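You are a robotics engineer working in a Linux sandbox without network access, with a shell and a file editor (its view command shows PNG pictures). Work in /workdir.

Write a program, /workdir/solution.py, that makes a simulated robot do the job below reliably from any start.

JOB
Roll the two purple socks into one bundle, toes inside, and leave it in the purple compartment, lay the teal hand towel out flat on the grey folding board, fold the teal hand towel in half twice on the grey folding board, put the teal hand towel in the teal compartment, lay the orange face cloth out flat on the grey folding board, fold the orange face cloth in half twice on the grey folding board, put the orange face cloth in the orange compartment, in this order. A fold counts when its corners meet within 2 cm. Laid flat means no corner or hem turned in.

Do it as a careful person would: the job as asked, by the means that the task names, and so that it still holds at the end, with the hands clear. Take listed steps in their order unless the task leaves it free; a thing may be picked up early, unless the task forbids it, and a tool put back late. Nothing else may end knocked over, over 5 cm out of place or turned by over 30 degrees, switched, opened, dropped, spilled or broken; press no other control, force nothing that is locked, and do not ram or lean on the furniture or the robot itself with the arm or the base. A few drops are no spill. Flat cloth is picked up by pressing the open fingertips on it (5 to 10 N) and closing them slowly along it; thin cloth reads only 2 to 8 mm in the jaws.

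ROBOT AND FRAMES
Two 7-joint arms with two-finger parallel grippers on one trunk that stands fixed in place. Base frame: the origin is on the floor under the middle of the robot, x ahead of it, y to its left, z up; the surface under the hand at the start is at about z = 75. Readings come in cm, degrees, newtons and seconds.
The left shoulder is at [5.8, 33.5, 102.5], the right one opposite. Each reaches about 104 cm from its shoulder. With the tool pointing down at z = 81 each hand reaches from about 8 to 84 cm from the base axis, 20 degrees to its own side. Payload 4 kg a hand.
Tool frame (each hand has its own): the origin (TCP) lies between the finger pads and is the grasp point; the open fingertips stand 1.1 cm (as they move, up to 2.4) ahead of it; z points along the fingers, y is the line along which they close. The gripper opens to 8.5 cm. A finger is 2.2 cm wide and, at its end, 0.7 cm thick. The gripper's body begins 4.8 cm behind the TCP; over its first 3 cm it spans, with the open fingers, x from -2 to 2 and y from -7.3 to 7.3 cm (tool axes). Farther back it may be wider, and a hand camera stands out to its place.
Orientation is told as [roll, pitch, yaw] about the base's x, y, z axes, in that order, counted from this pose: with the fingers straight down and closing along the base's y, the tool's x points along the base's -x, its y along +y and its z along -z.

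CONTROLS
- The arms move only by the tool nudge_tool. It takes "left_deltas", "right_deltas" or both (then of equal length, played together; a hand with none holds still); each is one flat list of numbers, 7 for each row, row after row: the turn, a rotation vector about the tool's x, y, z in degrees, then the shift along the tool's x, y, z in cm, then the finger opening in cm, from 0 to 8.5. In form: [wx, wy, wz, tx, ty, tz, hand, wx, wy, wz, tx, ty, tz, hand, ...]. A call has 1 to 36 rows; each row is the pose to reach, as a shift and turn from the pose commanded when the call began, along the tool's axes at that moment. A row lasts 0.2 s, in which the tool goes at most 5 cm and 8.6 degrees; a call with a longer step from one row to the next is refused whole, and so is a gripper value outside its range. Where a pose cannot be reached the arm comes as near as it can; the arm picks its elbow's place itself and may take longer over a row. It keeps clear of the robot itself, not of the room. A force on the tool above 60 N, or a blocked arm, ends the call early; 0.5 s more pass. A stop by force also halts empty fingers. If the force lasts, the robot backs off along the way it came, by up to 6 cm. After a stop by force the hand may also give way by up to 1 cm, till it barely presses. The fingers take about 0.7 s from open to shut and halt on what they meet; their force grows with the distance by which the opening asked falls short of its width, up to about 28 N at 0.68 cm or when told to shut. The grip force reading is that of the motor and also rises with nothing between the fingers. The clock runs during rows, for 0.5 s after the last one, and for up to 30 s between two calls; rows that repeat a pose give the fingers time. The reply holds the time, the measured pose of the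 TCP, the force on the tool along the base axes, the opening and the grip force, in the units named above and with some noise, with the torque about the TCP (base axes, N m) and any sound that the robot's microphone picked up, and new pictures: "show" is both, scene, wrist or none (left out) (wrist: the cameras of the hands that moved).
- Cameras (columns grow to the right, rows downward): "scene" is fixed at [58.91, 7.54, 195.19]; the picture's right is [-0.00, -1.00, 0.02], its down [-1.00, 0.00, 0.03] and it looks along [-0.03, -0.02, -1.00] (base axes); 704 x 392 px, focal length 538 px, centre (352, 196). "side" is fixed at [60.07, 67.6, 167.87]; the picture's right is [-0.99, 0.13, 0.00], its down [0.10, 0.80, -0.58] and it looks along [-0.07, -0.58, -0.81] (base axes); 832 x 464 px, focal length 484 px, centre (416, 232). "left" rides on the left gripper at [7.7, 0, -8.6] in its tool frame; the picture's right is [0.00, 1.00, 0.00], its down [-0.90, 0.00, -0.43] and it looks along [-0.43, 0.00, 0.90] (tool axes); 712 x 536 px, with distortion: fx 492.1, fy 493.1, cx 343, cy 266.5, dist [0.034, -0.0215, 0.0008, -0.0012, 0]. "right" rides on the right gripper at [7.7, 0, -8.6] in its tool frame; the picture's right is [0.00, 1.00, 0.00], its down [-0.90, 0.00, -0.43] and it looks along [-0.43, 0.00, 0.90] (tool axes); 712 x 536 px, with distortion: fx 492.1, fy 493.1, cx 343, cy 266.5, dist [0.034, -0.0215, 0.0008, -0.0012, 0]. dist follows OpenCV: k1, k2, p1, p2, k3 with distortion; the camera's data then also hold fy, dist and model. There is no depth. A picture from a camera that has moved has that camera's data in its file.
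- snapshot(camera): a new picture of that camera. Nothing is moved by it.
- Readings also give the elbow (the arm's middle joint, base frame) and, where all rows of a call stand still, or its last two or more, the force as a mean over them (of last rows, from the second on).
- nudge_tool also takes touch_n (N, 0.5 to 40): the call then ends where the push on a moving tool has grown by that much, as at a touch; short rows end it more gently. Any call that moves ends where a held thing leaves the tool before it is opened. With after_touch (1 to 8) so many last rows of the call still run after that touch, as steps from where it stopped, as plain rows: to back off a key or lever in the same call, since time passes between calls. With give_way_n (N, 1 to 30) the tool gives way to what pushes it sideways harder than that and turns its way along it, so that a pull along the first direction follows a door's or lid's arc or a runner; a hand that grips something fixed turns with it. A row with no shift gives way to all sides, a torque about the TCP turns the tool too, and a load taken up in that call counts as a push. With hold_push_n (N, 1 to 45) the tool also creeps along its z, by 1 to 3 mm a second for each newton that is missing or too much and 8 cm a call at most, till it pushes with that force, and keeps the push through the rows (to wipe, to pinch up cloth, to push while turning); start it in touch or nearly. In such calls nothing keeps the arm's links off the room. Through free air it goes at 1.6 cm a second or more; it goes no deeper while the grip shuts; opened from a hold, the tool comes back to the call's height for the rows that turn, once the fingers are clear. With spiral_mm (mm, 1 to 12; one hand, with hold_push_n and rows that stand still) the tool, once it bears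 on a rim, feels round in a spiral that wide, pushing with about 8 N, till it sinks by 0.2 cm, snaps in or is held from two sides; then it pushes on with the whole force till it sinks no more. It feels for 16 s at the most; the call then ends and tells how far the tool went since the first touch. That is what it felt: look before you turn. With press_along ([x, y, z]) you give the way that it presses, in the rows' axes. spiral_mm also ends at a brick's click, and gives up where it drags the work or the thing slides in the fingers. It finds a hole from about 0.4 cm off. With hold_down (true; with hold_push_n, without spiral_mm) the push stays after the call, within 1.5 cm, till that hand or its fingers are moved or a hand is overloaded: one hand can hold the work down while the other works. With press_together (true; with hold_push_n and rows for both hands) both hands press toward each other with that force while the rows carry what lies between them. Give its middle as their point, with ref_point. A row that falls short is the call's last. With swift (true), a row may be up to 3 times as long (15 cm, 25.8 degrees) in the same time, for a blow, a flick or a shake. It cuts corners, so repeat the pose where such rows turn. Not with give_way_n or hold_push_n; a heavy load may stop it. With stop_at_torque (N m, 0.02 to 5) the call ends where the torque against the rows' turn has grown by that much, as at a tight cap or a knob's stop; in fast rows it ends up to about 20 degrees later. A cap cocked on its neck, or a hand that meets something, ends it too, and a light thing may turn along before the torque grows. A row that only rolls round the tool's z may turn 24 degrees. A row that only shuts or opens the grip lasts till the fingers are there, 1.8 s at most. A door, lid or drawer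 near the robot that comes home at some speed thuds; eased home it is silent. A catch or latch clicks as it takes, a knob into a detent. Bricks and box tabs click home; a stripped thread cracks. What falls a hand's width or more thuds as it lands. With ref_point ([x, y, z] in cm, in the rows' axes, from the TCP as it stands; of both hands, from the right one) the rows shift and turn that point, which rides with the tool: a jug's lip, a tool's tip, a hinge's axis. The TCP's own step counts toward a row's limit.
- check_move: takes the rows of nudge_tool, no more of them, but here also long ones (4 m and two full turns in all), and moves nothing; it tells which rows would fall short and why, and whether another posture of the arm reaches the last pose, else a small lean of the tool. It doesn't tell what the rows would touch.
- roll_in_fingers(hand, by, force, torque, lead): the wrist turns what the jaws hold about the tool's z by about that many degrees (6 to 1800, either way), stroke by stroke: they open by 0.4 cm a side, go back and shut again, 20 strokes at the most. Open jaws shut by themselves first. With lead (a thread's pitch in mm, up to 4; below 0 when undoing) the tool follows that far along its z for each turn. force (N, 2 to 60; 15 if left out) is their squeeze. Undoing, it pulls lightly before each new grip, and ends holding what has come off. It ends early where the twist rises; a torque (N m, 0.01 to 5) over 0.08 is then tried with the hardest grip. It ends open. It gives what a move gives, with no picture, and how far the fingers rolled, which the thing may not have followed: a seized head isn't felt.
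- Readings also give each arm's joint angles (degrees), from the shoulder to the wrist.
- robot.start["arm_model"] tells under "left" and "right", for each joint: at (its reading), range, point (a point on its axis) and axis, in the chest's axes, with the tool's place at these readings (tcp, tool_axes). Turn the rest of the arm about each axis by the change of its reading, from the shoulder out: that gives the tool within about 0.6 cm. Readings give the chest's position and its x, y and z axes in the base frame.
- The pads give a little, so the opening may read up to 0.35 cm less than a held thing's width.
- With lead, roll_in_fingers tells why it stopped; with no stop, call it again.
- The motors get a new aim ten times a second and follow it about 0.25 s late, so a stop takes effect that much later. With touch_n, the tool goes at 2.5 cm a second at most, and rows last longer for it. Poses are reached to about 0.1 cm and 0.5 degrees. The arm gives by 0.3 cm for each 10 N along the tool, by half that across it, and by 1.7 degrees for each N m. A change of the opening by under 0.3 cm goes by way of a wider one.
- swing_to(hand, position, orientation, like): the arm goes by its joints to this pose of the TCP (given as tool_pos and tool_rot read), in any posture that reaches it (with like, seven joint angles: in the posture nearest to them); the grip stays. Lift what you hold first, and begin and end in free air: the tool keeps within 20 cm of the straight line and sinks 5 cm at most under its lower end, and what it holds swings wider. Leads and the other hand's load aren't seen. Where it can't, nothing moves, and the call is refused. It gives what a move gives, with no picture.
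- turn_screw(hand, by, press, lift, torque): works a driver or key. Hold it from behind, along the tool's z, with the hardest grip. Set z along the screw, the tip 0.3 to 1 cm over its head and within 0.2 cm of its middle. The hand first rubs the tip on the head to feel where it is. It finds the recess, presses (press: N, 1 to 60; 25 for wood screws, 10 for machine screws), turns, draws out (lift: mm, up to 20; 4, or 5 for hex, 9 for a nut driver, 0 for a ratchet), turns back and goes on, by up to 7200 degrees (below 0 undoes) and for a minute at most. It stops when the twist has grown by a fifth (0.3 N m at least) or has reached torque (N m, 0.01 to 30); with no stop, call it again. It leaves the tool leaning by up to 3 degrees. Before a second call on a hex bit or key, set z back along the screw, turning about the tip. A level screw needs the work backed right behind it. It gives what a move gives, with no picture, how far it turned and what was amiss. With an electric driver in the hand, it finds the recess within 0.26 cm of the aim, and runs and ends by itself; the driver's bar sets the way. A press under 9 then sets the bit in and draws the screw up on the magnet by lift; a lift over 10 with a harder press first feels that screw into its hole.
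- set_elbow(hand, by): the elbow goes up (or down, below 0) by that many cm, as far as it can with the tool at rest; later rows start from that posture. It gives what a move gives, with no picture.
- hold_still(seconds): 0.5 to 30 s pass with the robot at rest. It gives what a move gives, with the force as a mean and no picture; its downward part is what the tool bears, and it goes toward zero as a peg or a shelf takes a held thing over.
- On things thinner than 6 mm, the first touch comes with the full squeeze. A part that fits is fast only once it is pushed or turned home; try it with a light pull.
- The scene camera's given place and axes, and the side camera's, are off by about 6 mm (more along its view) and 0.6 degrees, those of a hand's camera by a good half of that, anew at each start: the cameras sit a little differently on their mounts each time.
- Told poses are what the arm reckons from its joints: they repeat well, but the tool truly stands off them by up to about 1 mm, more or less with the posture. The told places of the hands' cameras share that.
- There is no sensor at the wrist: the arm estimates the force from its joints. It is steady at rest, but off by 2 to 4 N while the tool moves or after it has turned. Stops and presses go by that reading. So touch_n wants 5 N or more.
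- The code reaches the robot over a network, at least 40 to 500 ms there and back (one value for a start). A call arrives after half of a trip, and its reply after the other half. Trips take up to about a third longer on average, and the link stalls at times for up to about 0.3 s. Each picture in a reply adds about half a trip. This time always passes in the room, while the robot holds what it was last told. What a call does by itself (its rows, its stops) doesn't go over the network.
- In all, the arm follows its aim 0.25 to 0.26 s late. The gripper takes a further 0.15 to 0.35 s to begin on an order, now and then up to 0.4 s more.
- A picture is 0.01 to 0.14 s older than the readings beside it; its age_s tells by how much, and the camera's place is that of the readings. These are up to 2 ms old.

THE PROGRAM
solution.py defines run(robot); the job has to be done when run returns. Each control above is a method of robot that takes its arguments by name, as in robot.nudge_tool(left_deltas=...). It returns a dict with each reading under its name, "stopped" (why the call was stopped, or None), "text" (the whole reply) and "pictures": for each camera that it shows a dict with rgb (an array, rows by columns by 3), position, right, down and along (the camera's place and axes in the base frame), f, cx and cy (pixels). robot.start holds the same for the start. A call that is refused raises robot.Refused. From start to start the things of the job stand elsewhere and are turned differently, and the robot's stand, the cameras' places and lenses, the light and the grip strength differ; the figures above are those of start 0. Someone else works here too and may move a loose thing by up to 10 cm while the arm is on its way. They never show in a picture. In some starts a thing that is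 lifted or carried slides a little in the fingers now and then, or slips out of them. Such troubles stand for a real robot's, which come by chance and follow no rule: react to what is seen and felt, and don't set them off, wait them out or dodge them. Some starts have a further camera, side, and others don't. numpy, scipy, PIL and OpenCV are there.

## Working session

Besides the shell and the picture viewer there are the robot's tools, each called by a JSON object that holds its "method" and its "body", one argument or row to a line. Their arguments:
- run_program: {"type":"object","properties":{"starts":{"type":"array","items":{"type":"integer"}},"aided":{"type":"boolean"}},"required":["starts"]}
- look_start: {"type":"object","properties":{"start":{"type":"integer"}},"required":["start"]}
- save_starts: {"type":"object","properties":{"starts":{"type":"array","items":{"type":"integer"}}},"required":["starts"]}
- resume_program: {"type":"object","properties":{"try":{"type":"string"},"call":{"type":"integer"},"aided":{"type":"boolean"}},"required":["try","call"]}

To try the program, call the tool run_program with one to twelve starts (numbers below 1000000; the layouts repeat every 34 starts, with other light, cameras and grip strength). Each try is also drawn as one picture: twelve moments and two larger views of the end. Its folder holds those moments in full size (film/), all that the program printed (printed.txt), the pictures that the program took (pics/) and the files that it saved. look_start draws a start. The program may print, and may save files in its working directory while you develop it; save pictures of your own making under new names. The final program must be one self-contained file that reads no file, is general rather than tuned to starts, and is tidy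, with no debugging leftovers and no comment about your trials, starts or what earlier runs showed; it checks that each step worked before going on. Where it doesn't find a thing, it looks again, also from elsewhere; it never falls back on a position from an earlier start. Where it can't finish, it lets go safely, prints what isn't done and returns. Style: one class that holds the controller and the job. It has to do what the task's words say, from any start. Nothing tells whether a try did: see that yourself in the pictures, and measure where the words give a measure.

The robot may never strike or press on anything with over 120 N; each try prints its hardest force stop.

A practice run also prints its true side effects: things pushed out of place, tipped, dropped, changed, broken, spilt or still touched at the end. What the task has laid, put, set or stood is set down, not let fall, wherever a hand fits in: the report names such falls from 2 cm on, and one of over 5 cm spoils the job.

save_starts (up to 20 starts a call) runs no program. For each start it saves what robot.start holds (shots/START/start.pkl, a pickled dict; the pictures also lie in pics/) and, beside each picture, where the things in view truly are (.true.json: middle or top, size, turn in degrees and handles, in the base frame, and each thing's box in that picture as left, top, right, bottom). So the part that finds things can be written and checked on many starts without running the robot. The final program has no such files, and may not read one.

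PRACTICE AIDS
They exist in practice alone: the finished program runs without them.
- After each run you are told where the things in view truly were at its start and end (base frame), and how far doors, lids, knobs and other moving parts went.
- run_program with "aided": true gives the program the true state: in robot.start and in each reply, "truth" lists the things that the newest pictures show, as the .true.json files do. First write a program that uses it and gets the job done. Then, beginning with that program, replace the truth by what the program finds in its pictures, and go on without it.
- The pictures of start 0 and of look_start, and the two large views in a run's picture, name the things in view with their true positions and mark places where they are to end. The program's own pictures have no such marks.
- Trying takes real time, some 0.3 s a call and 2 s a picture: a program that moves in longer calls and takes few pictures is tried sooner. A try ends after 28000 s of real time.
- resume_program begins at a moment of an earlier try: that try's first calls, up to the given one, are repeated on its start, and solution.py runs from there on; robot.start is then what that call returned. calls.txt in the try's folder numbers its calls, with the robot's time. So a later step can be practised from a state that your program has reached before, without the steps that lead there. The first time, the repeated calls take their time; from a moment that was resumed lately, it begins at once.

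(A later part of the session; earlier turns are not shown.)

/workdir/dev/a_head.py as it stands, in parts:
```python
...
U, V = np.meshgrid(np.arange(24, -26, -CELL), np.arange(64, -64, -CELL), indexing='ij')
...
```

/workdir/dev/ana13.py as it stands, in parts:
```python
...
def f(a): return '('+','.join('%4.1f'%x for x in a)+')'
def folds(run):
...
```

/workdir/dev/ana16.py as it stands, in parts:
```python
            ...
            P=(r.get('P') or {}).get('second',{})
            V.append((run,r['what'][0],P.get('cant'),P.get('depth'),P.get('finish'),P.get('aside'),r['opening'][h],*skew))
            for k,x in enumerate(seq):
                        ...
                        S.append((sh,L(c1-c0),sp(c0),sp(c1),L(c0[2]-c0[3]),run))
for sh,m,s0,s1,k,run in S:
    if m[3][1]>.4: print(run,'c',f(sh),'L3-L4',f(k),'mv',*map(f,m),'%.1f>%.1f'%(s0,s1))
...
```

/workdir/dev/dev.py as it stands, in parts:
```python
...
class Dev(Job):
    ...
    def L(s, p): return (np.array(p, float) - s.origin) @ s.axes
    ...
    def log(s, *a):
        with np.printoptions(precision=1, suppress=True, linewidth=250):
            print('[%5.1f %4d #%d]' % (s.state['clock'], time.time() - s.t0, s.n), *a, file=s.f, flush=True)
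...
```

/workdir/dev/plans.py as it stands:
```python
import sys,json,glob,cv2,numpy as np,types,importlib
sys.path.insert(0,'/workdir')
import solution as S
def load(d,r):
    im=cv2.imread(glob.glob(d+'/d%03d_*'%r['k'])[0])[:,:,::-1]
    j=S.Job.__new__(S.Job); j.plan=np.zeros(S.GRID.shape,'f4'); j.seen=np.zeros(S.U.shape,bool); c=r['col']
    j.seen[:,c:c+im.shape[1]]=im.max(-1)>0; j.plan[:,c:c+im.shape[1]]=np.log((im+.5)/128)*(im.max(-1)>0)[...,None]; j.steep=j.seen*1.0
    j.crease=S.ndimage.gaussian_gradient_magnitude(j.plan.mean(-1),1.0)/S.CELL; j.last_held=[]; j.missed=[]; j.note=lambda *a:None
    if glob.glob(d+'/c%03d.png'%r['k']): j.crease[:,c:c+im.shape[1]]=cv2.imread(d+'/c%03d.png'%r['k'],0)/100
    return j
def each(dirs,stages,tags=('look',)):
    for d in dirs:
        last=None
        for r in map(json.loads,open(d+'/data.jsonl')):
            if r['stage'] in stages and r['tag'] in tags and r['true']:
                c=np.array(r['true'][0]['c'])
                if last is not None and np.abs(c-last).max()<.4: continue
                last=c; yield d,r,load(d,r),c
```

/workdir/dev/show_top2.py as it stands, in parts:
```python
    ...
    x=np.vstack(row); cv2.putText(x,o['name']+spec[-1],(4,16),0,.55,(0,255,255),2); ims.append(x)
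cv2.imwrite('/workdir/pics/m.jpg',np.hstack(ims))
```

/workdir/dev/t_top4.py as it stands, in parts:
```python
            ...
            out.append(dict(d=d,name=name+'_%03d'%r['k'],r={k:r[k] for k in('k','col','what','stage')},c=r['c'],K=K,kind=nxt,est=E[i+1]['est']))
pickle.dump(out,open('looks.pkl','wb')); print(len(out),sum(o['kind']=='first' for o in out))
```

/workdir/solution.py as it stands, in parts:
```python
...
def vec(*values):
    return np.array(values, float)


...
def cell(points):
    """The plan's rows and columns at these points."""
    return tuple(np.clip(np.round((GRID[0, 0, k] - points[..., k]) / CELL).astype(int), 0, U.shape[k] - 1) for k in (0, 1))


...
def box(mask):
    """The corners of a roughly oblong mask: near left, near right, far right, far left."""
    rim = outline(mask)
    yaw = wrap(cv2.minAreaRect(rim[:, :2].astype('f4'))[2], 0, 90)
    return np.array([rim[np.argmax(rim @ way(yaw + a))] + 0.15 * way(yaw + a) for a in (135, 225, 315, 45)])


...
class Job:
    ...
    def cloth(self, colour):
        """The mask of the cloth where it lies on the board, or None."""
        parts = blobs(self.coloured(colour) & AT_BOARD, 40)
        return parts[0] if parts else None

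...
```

```bash
cd /workdir/dev; cat >> ana16.py <<'E'
E
python3 - <<'E'
import re
s=open('/workdir/dev/ana16.py').read()
s=s.replace("V.append((run,r['what'][0],P.get('cant'),P.get('depth'),P.get('finish'),P.get('aside'),r['opening'][h],*skew))",
"pu=[x for x in seq if x['tag']=='put'][0]; pc=np.array(pu['true'][0]['c'])[ids]; q=np.array(pu['tips'][h]); V.append((run,r['what'][0],P.get('depth'),P.get('finish'),r['opening'][h],pu['opening'][h],skew[1],L(p[2]-p[3])[1],L(p[3]-g),L(p[2]-g),pc[3]-q,pc[2]-q,L(c[3]-q),L(c[2]-q),L(pc[3]-q),L(pc[2]-q),h[0]))")
s=s[:s.index('for sh,m')]+'''
for v in sorted(V,key=lambda v:(v[0],v[6])):
    if v[0] in('011','012','014') and v[5]>.5: print(*v[:4],v[-1],'o%.2f %.2f'%v[4:6],'skew %.1f'%v[6],'off4',f(v[8]),'off3',f(v[9]),'hold4 %.1f z%.1f'%(v[14][1],v[10][2]),'hold3 %.1f z%.1f'%(v[15][1],v[11][2]),'land4 %.1f land3 %.1f'%(v[12][1],v[13][1]))
'''
open('/workdir/dev/ana17.py','w').write(s)
E
python3 ana17.py
```

```text
011 o 3.6 None l o0.82 0.86 skew 0.9 off4 ( 2.5,-3.1) off3 ( 2.5,-2.8) hold4 -0.5 z-0.1 hold3 0.6 z2.7 land4 3.3 land3 4.0
011 t 3.6 None l o0.72 0.68 skew 1.0 off4 ( 3.7,-2.8) off3 ( 3.8,-2.4) hold4 -0.1 z2.0 hold3 1.1 z1.5 land4 3.1 land3 3.7
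011 o 3.0 None l o0.72 0.72 skew 1.0 off4 ( 3.5,-2.7) off3 ( 3.5,-2.2) hold4 -1.3 z0.2 hold3 0.2 z1.9 land4 2.6 land3 3.1
011 o 3.0 None l o0.71 0.68 skew 1.2 off4 ( 5.0,-2.6) off3 ( 5.8,-2.1) hold4 -1.0 z1.8 hold3 1.9 z2.2 land4 3.0 land3 3.7
011 t 3.0 None l o0.59 0.68 skew 1.3 off4 ( 5.2,-3.0) off3 ( 5.6,-2.6) hold4 -2.7 z0.6 hold3 0.5 z3.4 land4 3.3 land3 4.2
011 o 3.6 None l o0.68 0.68 skew 1.4 off4 ( 1.9,-3.3) off3 ( 2.3,-2.9) hold4 -0.2 z1.6 hold3 0.3 z1.6 land4 2.6 land3 3.6
011 t 3.0 None l o0.65 0.53 skew 1.4 off4 ( 1.5,-3.0) off3 ( 2.9,-1.5) hold4 -0.1 z1.0 hold3 -0.0 z1.0 land4 2.7 land3 2.7
011 o 3.0 None l o0.65 0.65 skew 1.6 off4 ( 1.1,-3.1) off3 ( 2.2,-1.7) hold4 -0.0 z0.8 hold3 0.2 z1.6 land4 3.6 land3 3.8
011 t 3.6 None l o0.73 0.68 skew 1.6 off4 ( 5.4,-3.7) off3 ( 5.3,-2.7) hold4 -3.4 z1.1 hold3 0.4 z2.3 land4 2.6 land3 3.3
011 t 3.6 None l o0.67 0.60 skew 1.7 off4 ( 5.4,-3.1) off3 ( 5.7,-2.1) hold4 -2.9 z1.6 hold3 2.3 z1.4 land4 2.8 land3 3.5
011 t 3.0 None l o0.82 0.74 skew 1.8 off4 ( 4.2,-2.7) off3 ( 3.9,-1.7) hold4 0.1 z1.5 hold3 1.1 z1.6 land4 1.5 land3 2.3
011 o 3.6 None l o0.68 0.65 skew 1.8 off4 (-0.3,-3.4) off3 ( 2.4,-3.7) hold4 -0.2 z0.3 hold3 -0.3 z2.6 land4 1.8 land3 4.0
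011 t 3.0 None l o0.68 0.68 skew 1.9 off4 ( 2.7,-3.1) off3 ( 2.0,-1.8) hold4 -0.4 z1.1 hold3 0.2 z1.6 land4 1.9 land3 2.5
011 o 3.6 None l o0.73 0.68 skew 2.0 off4 ( 1.6,-3.6) off3 ( 2.2,-2.9) hold4 -0.3 z0.1 hold3 0.3 z1.9 land4 3.1 land3 4.3
011 t 3.0 None l o0.59 0.68 skew 2.2 off4 ( 1.9,-3.0) off3 ( 2.2,-2.0) hold4 -0.0 z0.5 hold3 0.2 z1.7 land4 1.8 land3 3.0
011 t 3.0 None l o0.65 0.65 skew 2.2 off4 ( 2.9,-3.1) off3 ( 2.6,-2.0) hold4 -0.4 z1.0 hold3 0.3 z1.6 land4 1.3 land3 2.4
011 t 3.0 None l o0.52 0.52 skew 2.5 off4 ( 2.3,-3.0) off3 ( 2.1,-2.4) hold4 -0.3 z0.7 hold3 -0.1 z2.3 land4 1.6 land3 3.5
011 t 3.0 None l o0.43 0.51 skew 2.5 off4 ( 3.6,-3.4) off3 ( 3.1,-2.9) hold4 0.1 z1.1 hold3 0.9 z2.4 land4 1.3 land3 3.2
011 o 3.0 None l o0.48 0.56 skew 2.9 off4 ( 2.6,-3.0) off3 ( 4.1,-1.8) hold4 -0.2 z0.7 hold3 0.5 z1.2 land4 1.3 land3 3.0
011 o 3.6 None l o0.57 0.53 skew 3.7 off4 ( 2.1,-3.1) off3 ( 3.9,-3.0) hold4 0.1 z0.2 hold3 -0.6 z1.4 land4 1.4 land3 4.9
011 o 3.6 None l o0.97 1.05 skew 4.1 off4 ( 4.6,-3.4) off3 ( 5.6,-2.3) hold4 -0.4 z1.4 hold3 2.1 z3.0 land4 1.3 land3 4.3
012 t 3.6 sweep l o0.82 0.62 skew 1.1 off4 ( 4.3,-3.5) off3 ( 4.7,-2.5) hold4 -1.8 z0.8 hold3 1.7 z1.9 land4 3.2 land3 3.3
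012 o 3.6 none l o0.69 0.69 skew 1.2 off4 ( 2.3,-3.2) off3 ( 2.7,-2.7) hold4 0.7 z1.3 hold3 2.5 z1.6 land4 2.7 land3 3.4
012 t 3.6 none l o0.84 0.68 skew 1.2 off4 ( 2.2,-3.5) off3 ( 2.6,-2.5) hold4 0.5 z1.5 hold3 2.2 z1.3 land4 2.9 land3 3.0
012 o 3.0 none l o1.12 1.12 skew 1.4 off4 ( 2.9,-2.8) off3 ( 2.4,-2.8) hold4 -0.9 z1.4 hold3 1.4 z1.4 land4 0.9 land3 2.2
012 t 3.6 none l o0.80 0.63 skew 1.4 off4 ( 2.3,-3.3) off3 ( 2.0,-2.2) hold4 -1.2 z1.1 hold3 0.5 z1.3 land4 2.5 land3 2.8
012 t 3.0 sweep l o0.69 0.60 skew 1.4 off4 ( 2.5,-2.7) off3 ( 2.5,-1.8) hold4 -0.3 z-0.1 hold3 0.7 z1.6 land4 2.4 land3 2.9
012 o 3.6 sweep l o0.67 0.63 skew 1.8 off4 ( 4.1,-3.2) off3 ( 5.1,-2.5) hold4 -0.8 z2.6 hold3 1.7 z2.8 land4 3.2 land3 4.3
012 t 3.6 pat l o0.65 0.65 skew 1.9 off4 ( 5.1,-3.6) off3 ( 4.8,-2.7) hold4 -1.3 z1.1 hold3 1.3 z3.0 land4 3.1 land3 4.1
012 t 3.0 pat l o0.65 0.60 skew 2.1 off4 ( 4.5,-2.7) off3 ( 5.1,-1.8) hold4 -0.9 z2.0 hold3 0.8 z2.3 land4 1.8 land3 2.9
012 t 3.0 pat l o0.51 0.51 skew 2.2 off4 ( 2.5,-2.8) off3 ( 2.5,-1.9) hold4 -0.5 z1.0 hold3 0.9 z1.4 land4 1.2 land3 2.5
012 t 3.0 sweep l o0.76 0.64 skew 2.3 off4 ( 2.8,-2.9) off3 ( 2.6,-2.0) hold4 -0.2 z0.6 hold3 1.1 z1.5 land4 1.1 land3 2.5
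012 o 3.6 pat l o1.20 1.20 skew 2.3 off4 ( 4.4,-3.2) off3 ( 4.8,-3.1) hold4 0.6 z0.8 hold3 2.0 z1.6 land4 0.6 land3 2.8
012 o 3.6 pat l o0.65 0.61 skew 2.4 off4 ( 4.3,-3.3) off3 ( 4.7,-2.8) hold4 0.2 z1.8 hold3 0.6 z3.2 land4 3.0 land3 4.9
012 t 3.0 none l o0.60 0.60 skew 3.0 off4 ( 2.9,-2.9) off3 ( 2.6,-2.5) hold4 0.1 z0.9 hold3 1.6 z2.3 land4 0.1 land3 2.7
014 o None None l o0.80 0.72 skew 1.2 off4 ( 3.7,-3.4) off3 ( 3.2,-2.6) hold4 0.1 z2.6 hold3 1.2 z1.8 land4 3.1 land3 3.5
014 t None None l o0.59 0.55 skew 1.4 off4 ( 3.7,-2.9) off3 ( 2.9,-2.1) hold4 -1.1 z0.5 hold3 1.1 z1.3 land4 3.2 land3 3.8
014 o None None l o0.73 0.64 skew 1.5 off4 ( 3.1,-3.2) off3 ( 3.0,-2.4) hold4 -1.0 z0.8 hold3 1.2 z1.3 land4 3.2 land3 3.9
014 o None None l o0.97 0.69 skew 1.6 off4 ( 3.3,-3.4) off3 ( 3.3,-2.4) hold4 -1.1 z-0.1 hold3 1.1 z1.7 land4 2.8 land3 3.4
014 t None None l o0.72 0.60 skew 1.6 off4 ( 3.2,-3.8) off3 ( 3.2,-2.6) hold4 0.1 z2.9 hold3 1.4 z2.6 land4 3.5 land3 3.9
014 t None None l o0.75 0.68 skew 1.7 off4 ( 1.9,-3.6) off3 ( 2.9,-2.7) hold4 0.2 z1.4 hold3 0.0 z1.6 land4 3.5 land3 4.3
014 o None None l o0.73 0.68 skew 1.8 off4 ( 2.9,-3.3) off3 ( 3.1,-2.6) hold4 -0.6 z0.8 hold3 0.6 z2.3 land4 2.8 land3 3.9
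014 t None None l o0.72 0.68 skew 1.9 off4 ( 3.2,-3.7) off3 ( 2.7,-2.5) hold4 -1.2 z-0.7 hold3 1.1 z2.4 land4 3.8 land3 4.5
014 o None None l o0.85 0.85 skew 2.0 off4 ( 3.8,-2.8) off3 ( 3.2,-3.0) hold4 0.2 z1.9 hold3 1.0 z3.0 land4 2.6 land3 4.8
014 t None None l o0.68 0.65 skew 2.0 off4 ( 3.3,-3.7) off3 ( 2.7,-2.7) hold4 -1.5 z-0.3 hold3 0.9 z2.6 land4 3.4 land3 4.3
014 o None None l o0.64 0.59 skew 2.1 off4 ( 3.2,-3.2) off3 ( 3.2,-2.6) hold4 -0.2 z1.4 hold3 0.5 z2.5 land4 2.1 land3 3.6
014 o None None l o1.03 1.03 skew 2.1 off4 ( 3.7,-3.3) off3 ( 2.7,-3.2) hold4 -1.0 z2.2 hold3 0.7 z2.2 land4 2.9 land3 4.9
014 t None None l o0.64 0.59 skew 2.1 off4 ( 3.4,-3.5) off3 ( 3.0,-2.7) hold4 -0.7 z-0.3 hold3 0.5 z2.8 land4 3.3 land3 4.6
014 o None None l o0.73 0.68 skew 2.3 off4 ( 3.2,-3.4) off3 ( 3.3,-2.4) hold4 -1.2 z0.6 hold3 1.8 z2.4 land4 2.9 land3 4.2
014 o None None l o0.76 0.76 skew 2.5 off4 ( 3.8,-3.6) off3 ( 3.2,-2.8) hold4 -0.4 z0.7 hold3 -0.5 z2.4 land4 2.9 land3 4.6
014 t None None l o0.57 0.51 skew 2.5 off4 ( 4.1,-3.0) off3 ( 3.6,-2.8) hold4 -0.5 z-0.6 hold3 0.4 z0.9 land4 1.9 land3 4.2
014 o None None l o0.80 0.76 skew 2.6 off4 ( 3.2,-3.5) off3 ( 2.9,-2.3) hold4 -1.1 z0.4 hold3 0.8 z2.4 land4 2.8 land3 4.2
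014 o None None l o0.60 0.52 skew 2.6 off4 ( 2.9,-3.6) off3 ( 3.0,-2.2) hold4 0.1 z1.8 hold3 1.5 z2.1 land4 2.0 land3 3.2
014 t None None l o0.57 0.51 skew 2.7 off4 ( 3.3,-2.6) off3 ( 3.0,-2.5) hold4 -0.4 z1.7 hold3 0.8 z1.9 land4 0.9 land3 3.5
014 o None None l o0.69 0.64 skew 2.7 off4 ( 3.2,-3.8) off3 ( 3.1,-3.1) hold4 -1.5 z0.1 hold3 0.8 z2.9 land4 1.9 land3 4.0
014 t None None l o0.75 0.68 skew 2.8 off4 ( 2.4,-2.9) off3 ( 3.4,-1.5) hold4 0.1 z1.5 hold3 1.6 z1.7 land4 1.5 land3 2.9
014 t None None l o0.79 0.68 skew 3.5 off4 ( 3.2,-3.6) off3 ( 3.4,-2.2) hold4 -0.2 z-0.0 hold3 -0.1 z1.6 land4 3.3 land3 5.4
014 o None None l o0.77 0.68 skew 4.3 off4 ( 3.2,-3.7) off3 ( 2.6,-2.7) hold4 -0.2 z0.6 hold3 0.5 z2.6 land4 0.6 land3 3.9
```

```bash
cd /workdir/dev; cat > show_pk.py <<'E'
from plans import *
from solution import *
import pickle
L=pickle.load(open('looks.pkl','rb')); ims=[]
for nm in sys.argv[1:]:
    o=[o for o in L if o['name'].startswith(nm) and o['kind']=='packet'][0]
    j=load(o['d'],o['r']); m=j.cloth(o['r']['what']); corner=box(m)[1]
    r0,c0=cell(corner+vec(5,5,0)); S=1.8; R=100
    im=np.clip(np.exp(j.plan)*128*1.2,0,255).astype('u1')[:,:,::-1]
    x=cv2.resize(np.pad(im,((R,R),(R,R),(0,0)))[r0:r0+2*R,c0:c0+2*R],None,fx=S,fy=S,interpolation=cv2.INTER_CUBIC)
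    P=lambda p:(int((cell(p)[1]-c0+R)*S),int((cell(p)[0]-r0+R)*S))
    for i,col in zip((1,2,3,0),[(255,0,0),(0,255,0),(0,255,255),(255,255,255)]): cv2.circle(x,P(o['c'][i]),3,col,-1)
    cv2.putText(x,o['name']+' z'+','.join('%.1f'%o['c'][i][2] for i in(1,2,3,0)),(4,16),0,.5,(0,255,255),1); ims.append(x)
while len(ims)%5: ims.append(ims[0]*0)
cv2.imwrite('/workdir/pics/m.jpg',np.vstack([np.hstack(ims[i:i+5]) for i in range(0,len(ims),5)]))
E
python3 show_pk.py 86o062 84o059 87o054 83t029 90t040 83t008 89o067 85t042 90t062 82t030 86o009 89o009 79t016 85t017 80o066
```

```text
(no output)
```

View /workdir/pics/m.jpg

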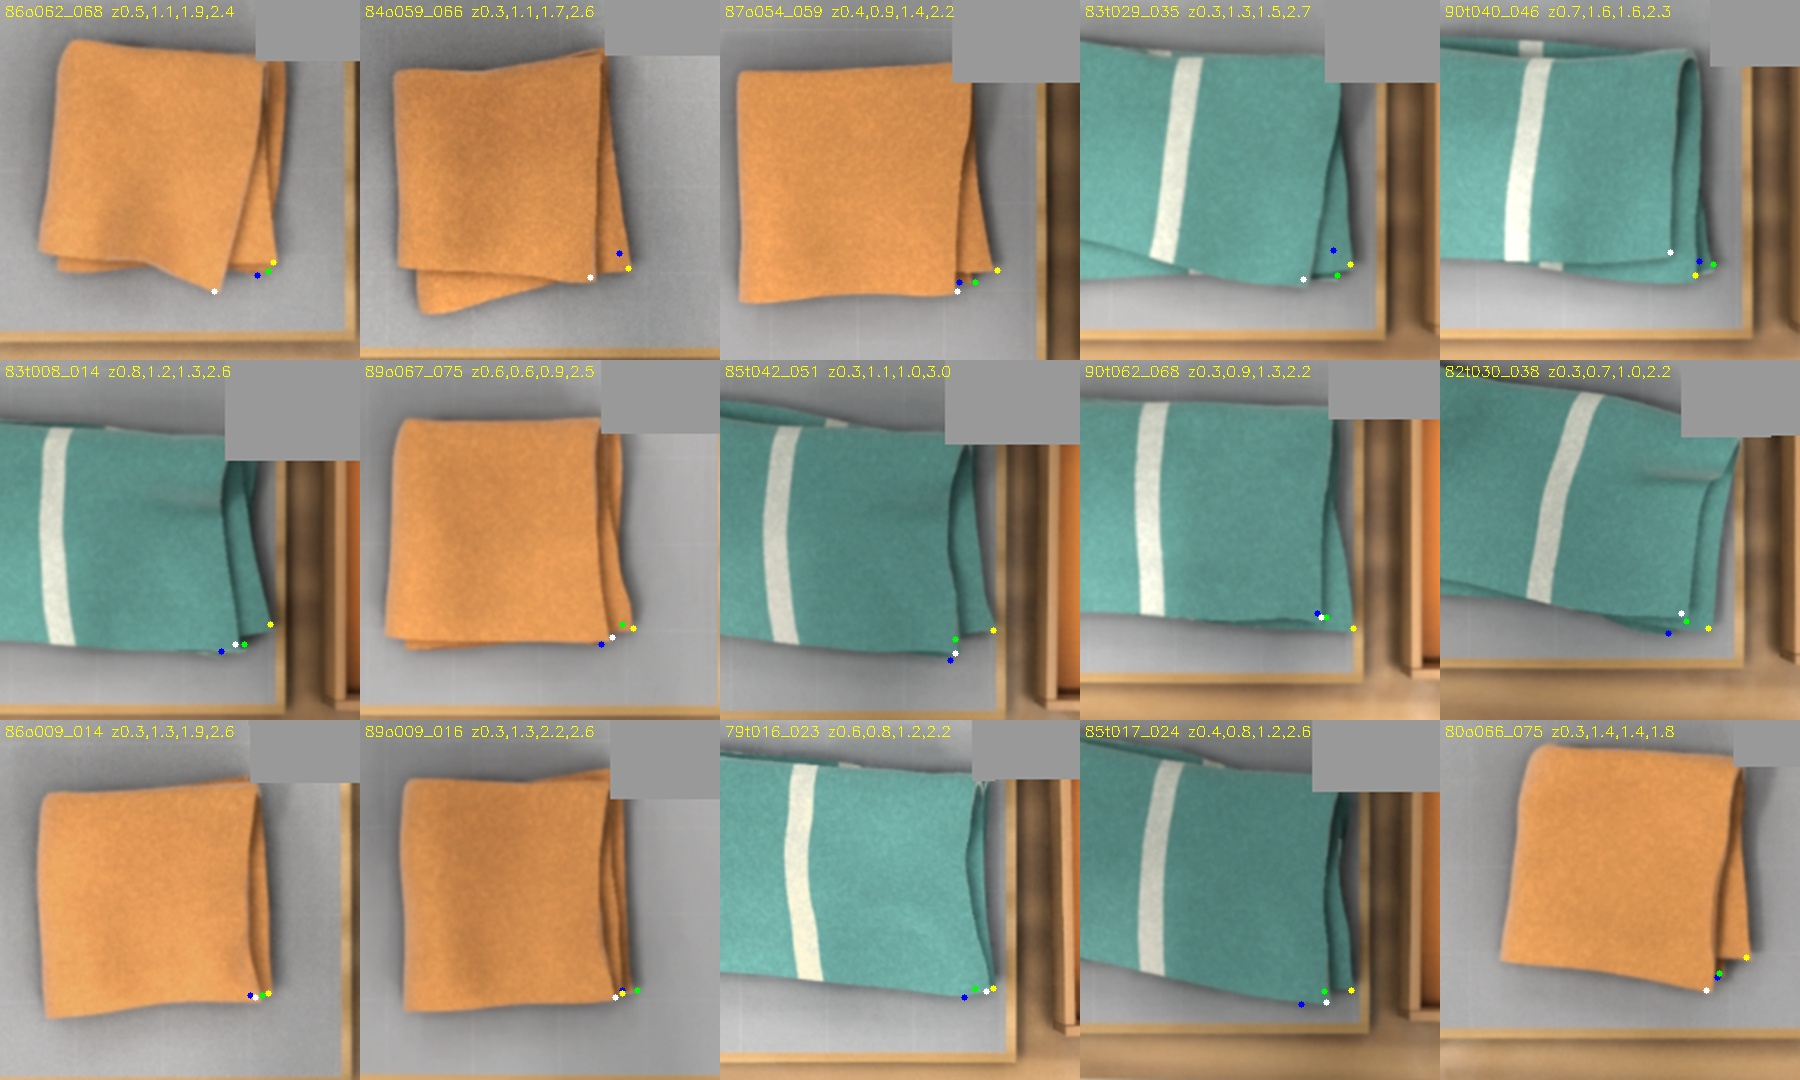

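```bash
cd /workdir/dev; cat > ana18.py <<'E'
from ana13 import *
sp=lambda c:np.linalg.norm(c[:,None,:2]-c[None,:,:2],axis=-1).max()
rows=[]
for run in sys.argv[1:]:
  for d,name,E in folds(run):
    for i,r in enumerate(E):
        if r['tag']=='pinched' and r['stage']=='stow':
            b=[x for x in E[:i] if x['tag']=='before'][-1]; nx=E[i+1:]; g=lambda t:([x for x in nx if x['tag'] in t] or [None])[0]
            hang,put,end=g(['hanging']),g(['put']),g(['packet','stowed'])
            if end is None or put is None: continue
            o=[1,2,3,0]; c0,c1=b['c'][o],end['c'][o]; P=r['P']['stow']; tip=np.array(r['tips']['right'])
            dg=np.array(b['packet'][1])-np.array(b['packet'][3]); dg/=np.linalg.norm(dg)
            rows.append((P['depth'],P['cant'],name,'B' if end['tag']=='stowed' else 'm','h%.1f s%.1f'%(P['height'],P['sweep']),'o%.2f %.2f'%(r['opening']['right'],hang['opening']['right']),'in',f((c0-tip)@dg),'hz',f(hang['c'][o][:,2]-hang['tips']['right'][2]),'d',f(((c1-c1[0])-(c0-c0[0]))[1:,:2].ravel()),'%.1f>%.1f'%(sp(c0),sp(c1)),'' if b['on_board'] else 'OFF'))
for r in sorted(rows): print(*r)
E
python3 ana18.py 014
```

```text
5.4 12 83t008 B h2.8 s0.3 o0.93 0.87 in ( 3.7, 4.6, 5.2, 4.2) hz ( 0.7, 1.7, 1.1, 2.7) d (-0.2,-0.3,-0.2, 0.1,-0.3,-0.2) 3.1>2.9 
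5.4 12 83t053 m h2.0 s0.3 o0.81 0.75 in ( 2.8, 3.6, 5.2, 4.1) hz (-20.4, 0.6, 0.9, 3.3) d (-15.1,-5.2,-15.6,-5.5,-15.9,-5.0) 2.4>18.3 
5.4 12 84o011 B h2.8 s3.0 o0.60 0.60 in ( 1.5, 3.7, 4.6, 5.1) hz (-16.2,-16.4, 0.3, 1.7) d (-1.5, 1.6,-4.8,-21.2,-3.3,-20.8) 3.8>25.1 
5.4 12 86o036 B h2.8 s3.0 o0.84 0.79 in ( 3.2, 5.0, 5.1, 4.2) hz (-16.2,-0.1, 0.9, 3.0) d ( 1.5,-14.7, 1.1,-14.5, 0.7,-13.6) 2.1>16.6 
5.4 12 86o036 m h2.8 s0.3 o0.97 0.97 in ( 4.8, 5.4, 5.6, 4.5) hz (-0.1, 0.6, 1.2, 3.6) d (-0.4,-0.8,-0.6,-0.5,-1.3,-0.8) 1.5>1.6 
5.4 12 86o062 B h2.8 s3.0 o0.84 0.79 in ( 4.9, 5.2, 5.0, 4.0) hz ( 0.6, 0.9, 3.4, 2.8) d (-0.4,-0.9,-0.6,-0.7,-1.3,-1.2) 3.7>3.6 
5.4 12 86o083 B h2.0 s0.3 o0.84 0.84 in ( 3.3, 5.4, 5.4, 4.5) hz (-0.3, 0.2, 0.7, 3.2) d (-0.1,-1.1,-0.1,-1.0,-0.5,-0.7) 2.1>3.2 
5.4 12 87o054 m h2.8 s3.0 o0.96 0.81 in ( 3.8, 5.0, 5.1, 4.3) hz (-16.5, 0.0, 0.4, 3.2) d (-5.4,-9.2,-6.4,-8.9,-6.6,-7.8) 2.6>12.4 
5.4 12 89o009 m h2.0 s0.3 o0.92 0.92 in ( 4.9, 5.4, 5.0, 4.8) hz ( 0.1, 1.5, 3.3, 3.9) d (-0.3,-0.6,-1.5,-1.0,-1.2,-0.5) 1.3>2.0 
5.4 12 89o037 m h2.0 s3.0 o1.00 0.96 in ( 5.6, 5.7, 5.4, 4.7) hz ( 0.7, 2.1, 3.3, 3.5) d (-0.9,-1.0,-1.1,-0.9,-1.4,-0.7) 1.6>2.0 
5.4 12 90t040 m h2.0 s0.3 o0.88 0.85 in ( 5.1, 5.9, 5.4, 3.5) hz ( 0.8, 2.1, 2.1, 2.2) d (-0.7,-0.4,-0.7,-0.6,-1.1,-0.7) 2.5>2.1 
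5.4 12 90t040 m h2.8 s3.0 o0.82 0.75 in ( 3.9, 5.4, 5.0, 3.4) hz (-18.9, 1.9, 2.0, 2.3) d (-15.9,-10.2,-16.7,-9.9,-16.7,-10.0) 2.1>20.9 
5.4 17 82t014 m h2.0 s3.0 o0.72 0.72 in ( 3.8, 4.3, 4.7, 4.9) hz (-0.7, 0.7, 1.3, 3.7) d ( 1.5,-7.2, 0.9,-7.6, 0.0,-7.6) 1.9>9.5 
5.4 17 89o067 B h2.8 s0.3 o0.88 0.88 in ( 3.3, 4.5, 5.1, 5.3) hz (-0.1,-0.2, 0.3, 1.6) d (-0.0,-0.8,-0.5,-0.4,-0.5,-0.2) 2.6>3.2 
6.4 12 82t030 m h2.0 s0.3 o0.88 0.88 in ( 3.8, 4.5, 5.8, 4.9) hz ( 0.3, 0.5,-0.0, 4.2) d ( 0.1,-0.8,-0.3,-1.2,-0.4,-1.6) 2.5>3.7 
6.4 12 82t030 m h2.8 s0.3 o0.88 0.85 in ( 4.9, 5.2, 6.4, 4.7) hz ( 0.6, 0.6, 0.9, 4.4) d (-0.4, 0.1, 0.2,-0.3,-0.9,-0.6) 2.2>2.5 
6.4 12 83t029 B h2.8 s3.0 o1.17 1.05 in ( 5.6, 6.5, 6.8, 5.1) hz (-0.1, 1.2, 1.5, 4.3) d ( 0.4,-0.5,-0.1,-0.0,-0.0, 0.1) 2.7>2.8 
6.4 12 84o011 m h2.0 s0.3 o0.76 0.76 in ( 3.5, 4.4, 5.7, 5.4) hz (-0.1, 0.7, 0.9, 3.7) d (-0.7,-1.2,-0.5,-0.9,-1.4,-1.1) 2.4>3.8 
6.4 12 86o009 m h2.0 s3.0 o0.88 0.88 in ( 4.5, 5.3, 5.8, 5.3) hz (-0.2, 0.9, 2.0, 2.3) d (-0.2,-0.4,-0.7,-0.1,-1.0, 0.1) 1.8>2.7 
6.4 12 90t016 B h2.0 s3.0 o1.39 1.16 in ( 5.9, 6.5, 7.8, 5.5) hz (-0.2, 0.2,-0.3, 4.3) d (-2.1,-0.6,-2.0,-0.7,-2.7,-1.7) 2.6>3.6 
6.4 17 86o036 m h2.8 s3.0 o1.08 1.08 in ( 4.5, 5.9, 6.1, 5.6) hz (-0.4,-0.4, 0.6, 3.5) d ( 0.0,-0.5,-0.1,-0.3, 0.1, 0.1) 1.6>2.1 
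6.4 17 87o023 B h2.8 s3.0 o1.25 1.25 in ( 4.9, 5.7, 6.3, 6.0) hz (-0.1,-0.0, 0.5, 1.7) d (-0.2,-0.2,-0.2,-0.0,-0.1, 0.2) 1.5>1.7 
6.4 17 89o009 B h2.0 s3.0 o1.08 1.04 in ( 4.7, 5.7, 6.1, 5.4) hz (-0.3, 0.5, 0.5, 2.2) d (-0.0,-0.0,-0.0,-0.2,-0.3,-0.2) 2.7>2.8 
6.4 17 89o009 m h2.8 s3.0 o1.08 1.04 in ( 4.8, 5.9, 6.7, 6.0) hz (-0.2, 0.8, 1.7, 2.2) d ( 0.4,-0.4, 0.4, 0.3, 0.2, 0.6) 2.0>2.7 
6.4 17 89o067 m h2.8 s0.3 o1.00 0.96 in ( 5.9, 6.1, 6.7, 6.1) hz ( 0.5, 0.2, 0.7, 4.3) d (-0.6,-1.2,-1.0,-0.8,-1.8,-0.9) 2.0>2.6 
7.4 12 82t061 m h2.0 s0.3 o1.01 0.92 in ( 6.6, 6.8, 7.0, 7.1) hz ( 0.5, 1.3, 1.7, 5.8) d (-2.0,-1.7,-2.7,-1.5,-3.0,-1.8) 2.2>3.8 
7.4 12 83t053 m h2.0 s3.0 o1.08 1.08 in ( 6.1, 6.4, 7.6, 5.8) hz ( 0.1, 0.6, 0.6, 4.8) d (-0.4,-0.2,-0.8,-0.5,-1.6,-0.7) 2.0>2.4 
7.4 12 84o011 m h2.0 s0.3 o0.97 0.97 in ( 5.0, 5.8, 6.9, 6.3) hz (-0.0, 0.8, 1.0, 4.8) d (-0.1,-0.1,-0.6, 0.1,-0.7, 0.1) 2.3>2.4 
7.4 12 84o039 m h2.0 s3.0 o0.85 0.85 in ( 6.6, 7.0, 6.5, 6.0) hz (-14.7, 2.6, 2.2, 3.4) d (-0.9,-4.3,-5.3,-3.1,-5.3,-2.9) 2.5>6.0 
7.4 12 86o009 B h2.0 s0.3 o0.97 0.97 in ( 4.9, 6.1, 6.8, 6.4) hz ( 0.1, 1.3, 0.5, 1.3) d (-0.2,-0.5,-0.2,-0.6,-0.5,-0.2) 2.7>3.1 
7.4 12 86o083 m h2.8 s3.0 o1.12 1.03 in ( 7.5, 7.9, 7.7, 7.0) hz ( 0.2, 0.6, 1.2, 5.1) d (-0.5,-1.7,-1.0,-1.2,-1.4,-1.1) 1.1>2.1 OFF
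7.4 12 87o023 m h2.0 s3.0 o1.20 1.20 in ( 6.4, 7.0, 7.5, 6.9) hz (-0.0, 0.3, 0.8, 3.4) d (-0.0,-0.3,-0.4, 0.1,-0.5,-0.3) 1.5>1.5 
7.4 12 87o023 m h2.8 s3.0 o1.51 1.25 in ( 7.3, 7.8, 8.1, 7.4) hz ( 0.0, 0.3, 0.8, 5.6) d (-0.2, 0.1,-0.6,-0.0,-0.8, 0.1) 1.4>1.5 
7.4 12 87o054 m h2.8 s3.0 o1.20 1.17 in ( 6.7, 7.4, 7.9, 6.9) hz ( 0.1, 0.5, 0.8, 2.4) d ( 0.0,-0.6,-0.2, 0.1,-0.5,-0.0) 2.5>2.6 
7.4 12 89o037 m h2.8 s0.3 o1.28 1.16 in ( 6.5, 7.9, 7.6, 7.2) hz ( 0.1,-0.1, 1.1, 2.1) d ( 0.8,-1.0, 0.5,-0.5, 0.2,-0.1) 2.0>3.1 
7.4 17 80o035 B h2.8 s3.0 o1.47 1.40 in ( 6.4, 7.4, 7.6, 7.0) hz ( 0.7,-0.1, 0.6, 2.0) d ( 0.6,-0.0, 1.1, 0.5, 1.5, 0.9) 2.6>2.9 
7.4 17 80o035 m h2.0 s0.3 o1.15 1.08 in ( 6.2, 7.3, 7.2, 6.8) hz ( 0.6, 0.2, 0.8, 4.6) d ( 0.4, 0.0, 0.2,-0.2, 0.1, 0.1) 2.5>2.6 
7.4 17 80o066 B h2.8 s0.3 o1.52 1.40 in ( 7.4, 7.3, 7.5, 7.6) hz ( 0.7, 1.3, 0.9, 1.8) d (-0.6,-0.1,-0.8, 0.6,-1.0, 0.2) 2.8>2.7 
7.4 17 82t030 B h2.0 s0.3 o1.04 1.01 in ( 4.4, 5.7, 7.6, 7.1) hz ( 0.8,-0.0,-0.1, 2.0) d (-0.3, 0.1,-0.9,-0.1,-0.8,-0.1) 3.7>3.9 
7.4 17 82t061 B h2.8 s3.0 o1.15 1.04 in ( 4.1, 6.9, 7.4, 7.8) hz (-18.1,-0.2, 0.4, 0.8) d (-11.1,-6.8,-11.8,-6.4,-11.3,-6.6) 3.8>16.7 
7.4 17 86o009 m h2.0 s3.0 o1.08 1.08 in ( 6.9, 7.4, 7.6, 7.2) hz (-0.1, 1.0, 1.6, 3.3) d (-0.1,-0.3,-0.9, 0.0,-1.2, 0.6) 1.0>1.8 
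7.4 17 89o037 B h2.0 s0.3 o1.16 1.16 in ( 5.4, 7.5, 6.9, 5.8) hz (-0.2,-0.2, 0.5, 4.5) d (-0.3,-0.4,-0.6,-0.6,-0.6,-0.2) 3.1>3.4 
```

```bash
cd /workdir/dev; python3 - <<'E'
import glob,re
for d in sorted(glob.glob('/workdir/runs/014_start*')):
    s='';t0=None
    for l in open(d+'/log.txt'):
        m=re.match(r'\[ *([\d.]+) +(\d+) #\d+\] (.*)',l)
        if not m: continue
        t,txt=float(m[1]),m[3]
        k=None
        if txt.startswith('FETCH'): k='F'
        elif txt.startswith('pair'): k='e' if txt.strip().endswith('True') else 'p'
        elif txt.startswith('PINCH FAILED'): k='x'
        elif txt.startswith('MOVED'): k='M'
        elif txt.startswith('FLAT'): k='=%s@%d '%(txt[5],t)
        elif txt.startswith('PACKET est'): k='[P@%d]'%t
        elif txt.startswith('STOWED est'): k='[B@%d]'%t
        elif txt.startswith('STROKE'): k="'"
        if k: s+=k
    print(d[-2:],s)
E
```

```text
79 MxFee=t@308 ''[P@372]pppppMxpxeMxpxpMxe
80 Fpeexe=o@176 x=o@190 epee=o@315 ''''ee=o@422 x=o@436 ''''[P@526][P@528][P@546][P@551][B@572]Fepppe=o@727 x=o@741 ''''[P@823][P@828][B@850]Feppee
81 MxFppee=t@356 ''[P@432]ppepeepppxpxpppp
82 FMxepee=t@195 ''[P@257][P@259][P@280]peee=t@380 '''[P@449][P@451][P@472][P@474][P@494][P@499][B@523]Feepee=t@681 ''[P@746][P@748][P@770][P@776][B@801]Fpppppp
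83 Fee=t@132 '[P@183][P@189][B@212]Feeepe=t@366 '[P@415][P@421][B@445]Fppeepeee=t@689 ''[P@749][P@751][P@772][P@774][P@795]pppeeexp
84 Fpeeee=o@233 ''''[P@314][P@316][P@334][P@336][P@354][P@359][B@379]ppe=o@517 '[P@563][P@565][P@582]pee=o@797 ''[P@853]
85 MxFeee=t@338 ''[P@407]ppe=t@499 ''[P@574]ppppee=t@748 ''''[P@839]p
86 Fpee=o@179 [P@221][P@223][P@241][P@243][P@261][P@266][B@285]Feeee=o@417 '[P@467][P@469][P@488][P@490][P@508][P@513][B@533]Fee=o@606 '[P@656][P@665][B@685]Fee=o@769 x=o@782 '''[P@853][P@855][P@874][P@879][B@899]Feee
87 Fpeeeeeeeeeeee=o@465 xe=o@509 ''[P@577][P@580][P@602][P@605][P@627][P@633][B@656]Feee=o@780 x=o@796 [P@840][P@843][P@866][P@869][P@891]peee
88 Fpppe=t@331 ''[P@392]ppppe=t@540 x=t@554 'eeee=t@677 x=t@691 ''''[P@775]p
89 Feee=o@178 ''[P@242][P@245][P@264][P@267][P@286][P@291][B@313]Feee=o@425 [P@472][P@474][P@495][P@497][P@517][P@522][B@542]Fepppeee=o@768 '''[P@850][P@852][P@871][P@877][B@898]Feee=o@1035 
90 FMxppppee=t@275 '[P@331][P@337][B@362]Fpppepe=t@626 '[P@681][P@683][P@705][P@708][P@729]pexpee=t@863 '[P@921]
```

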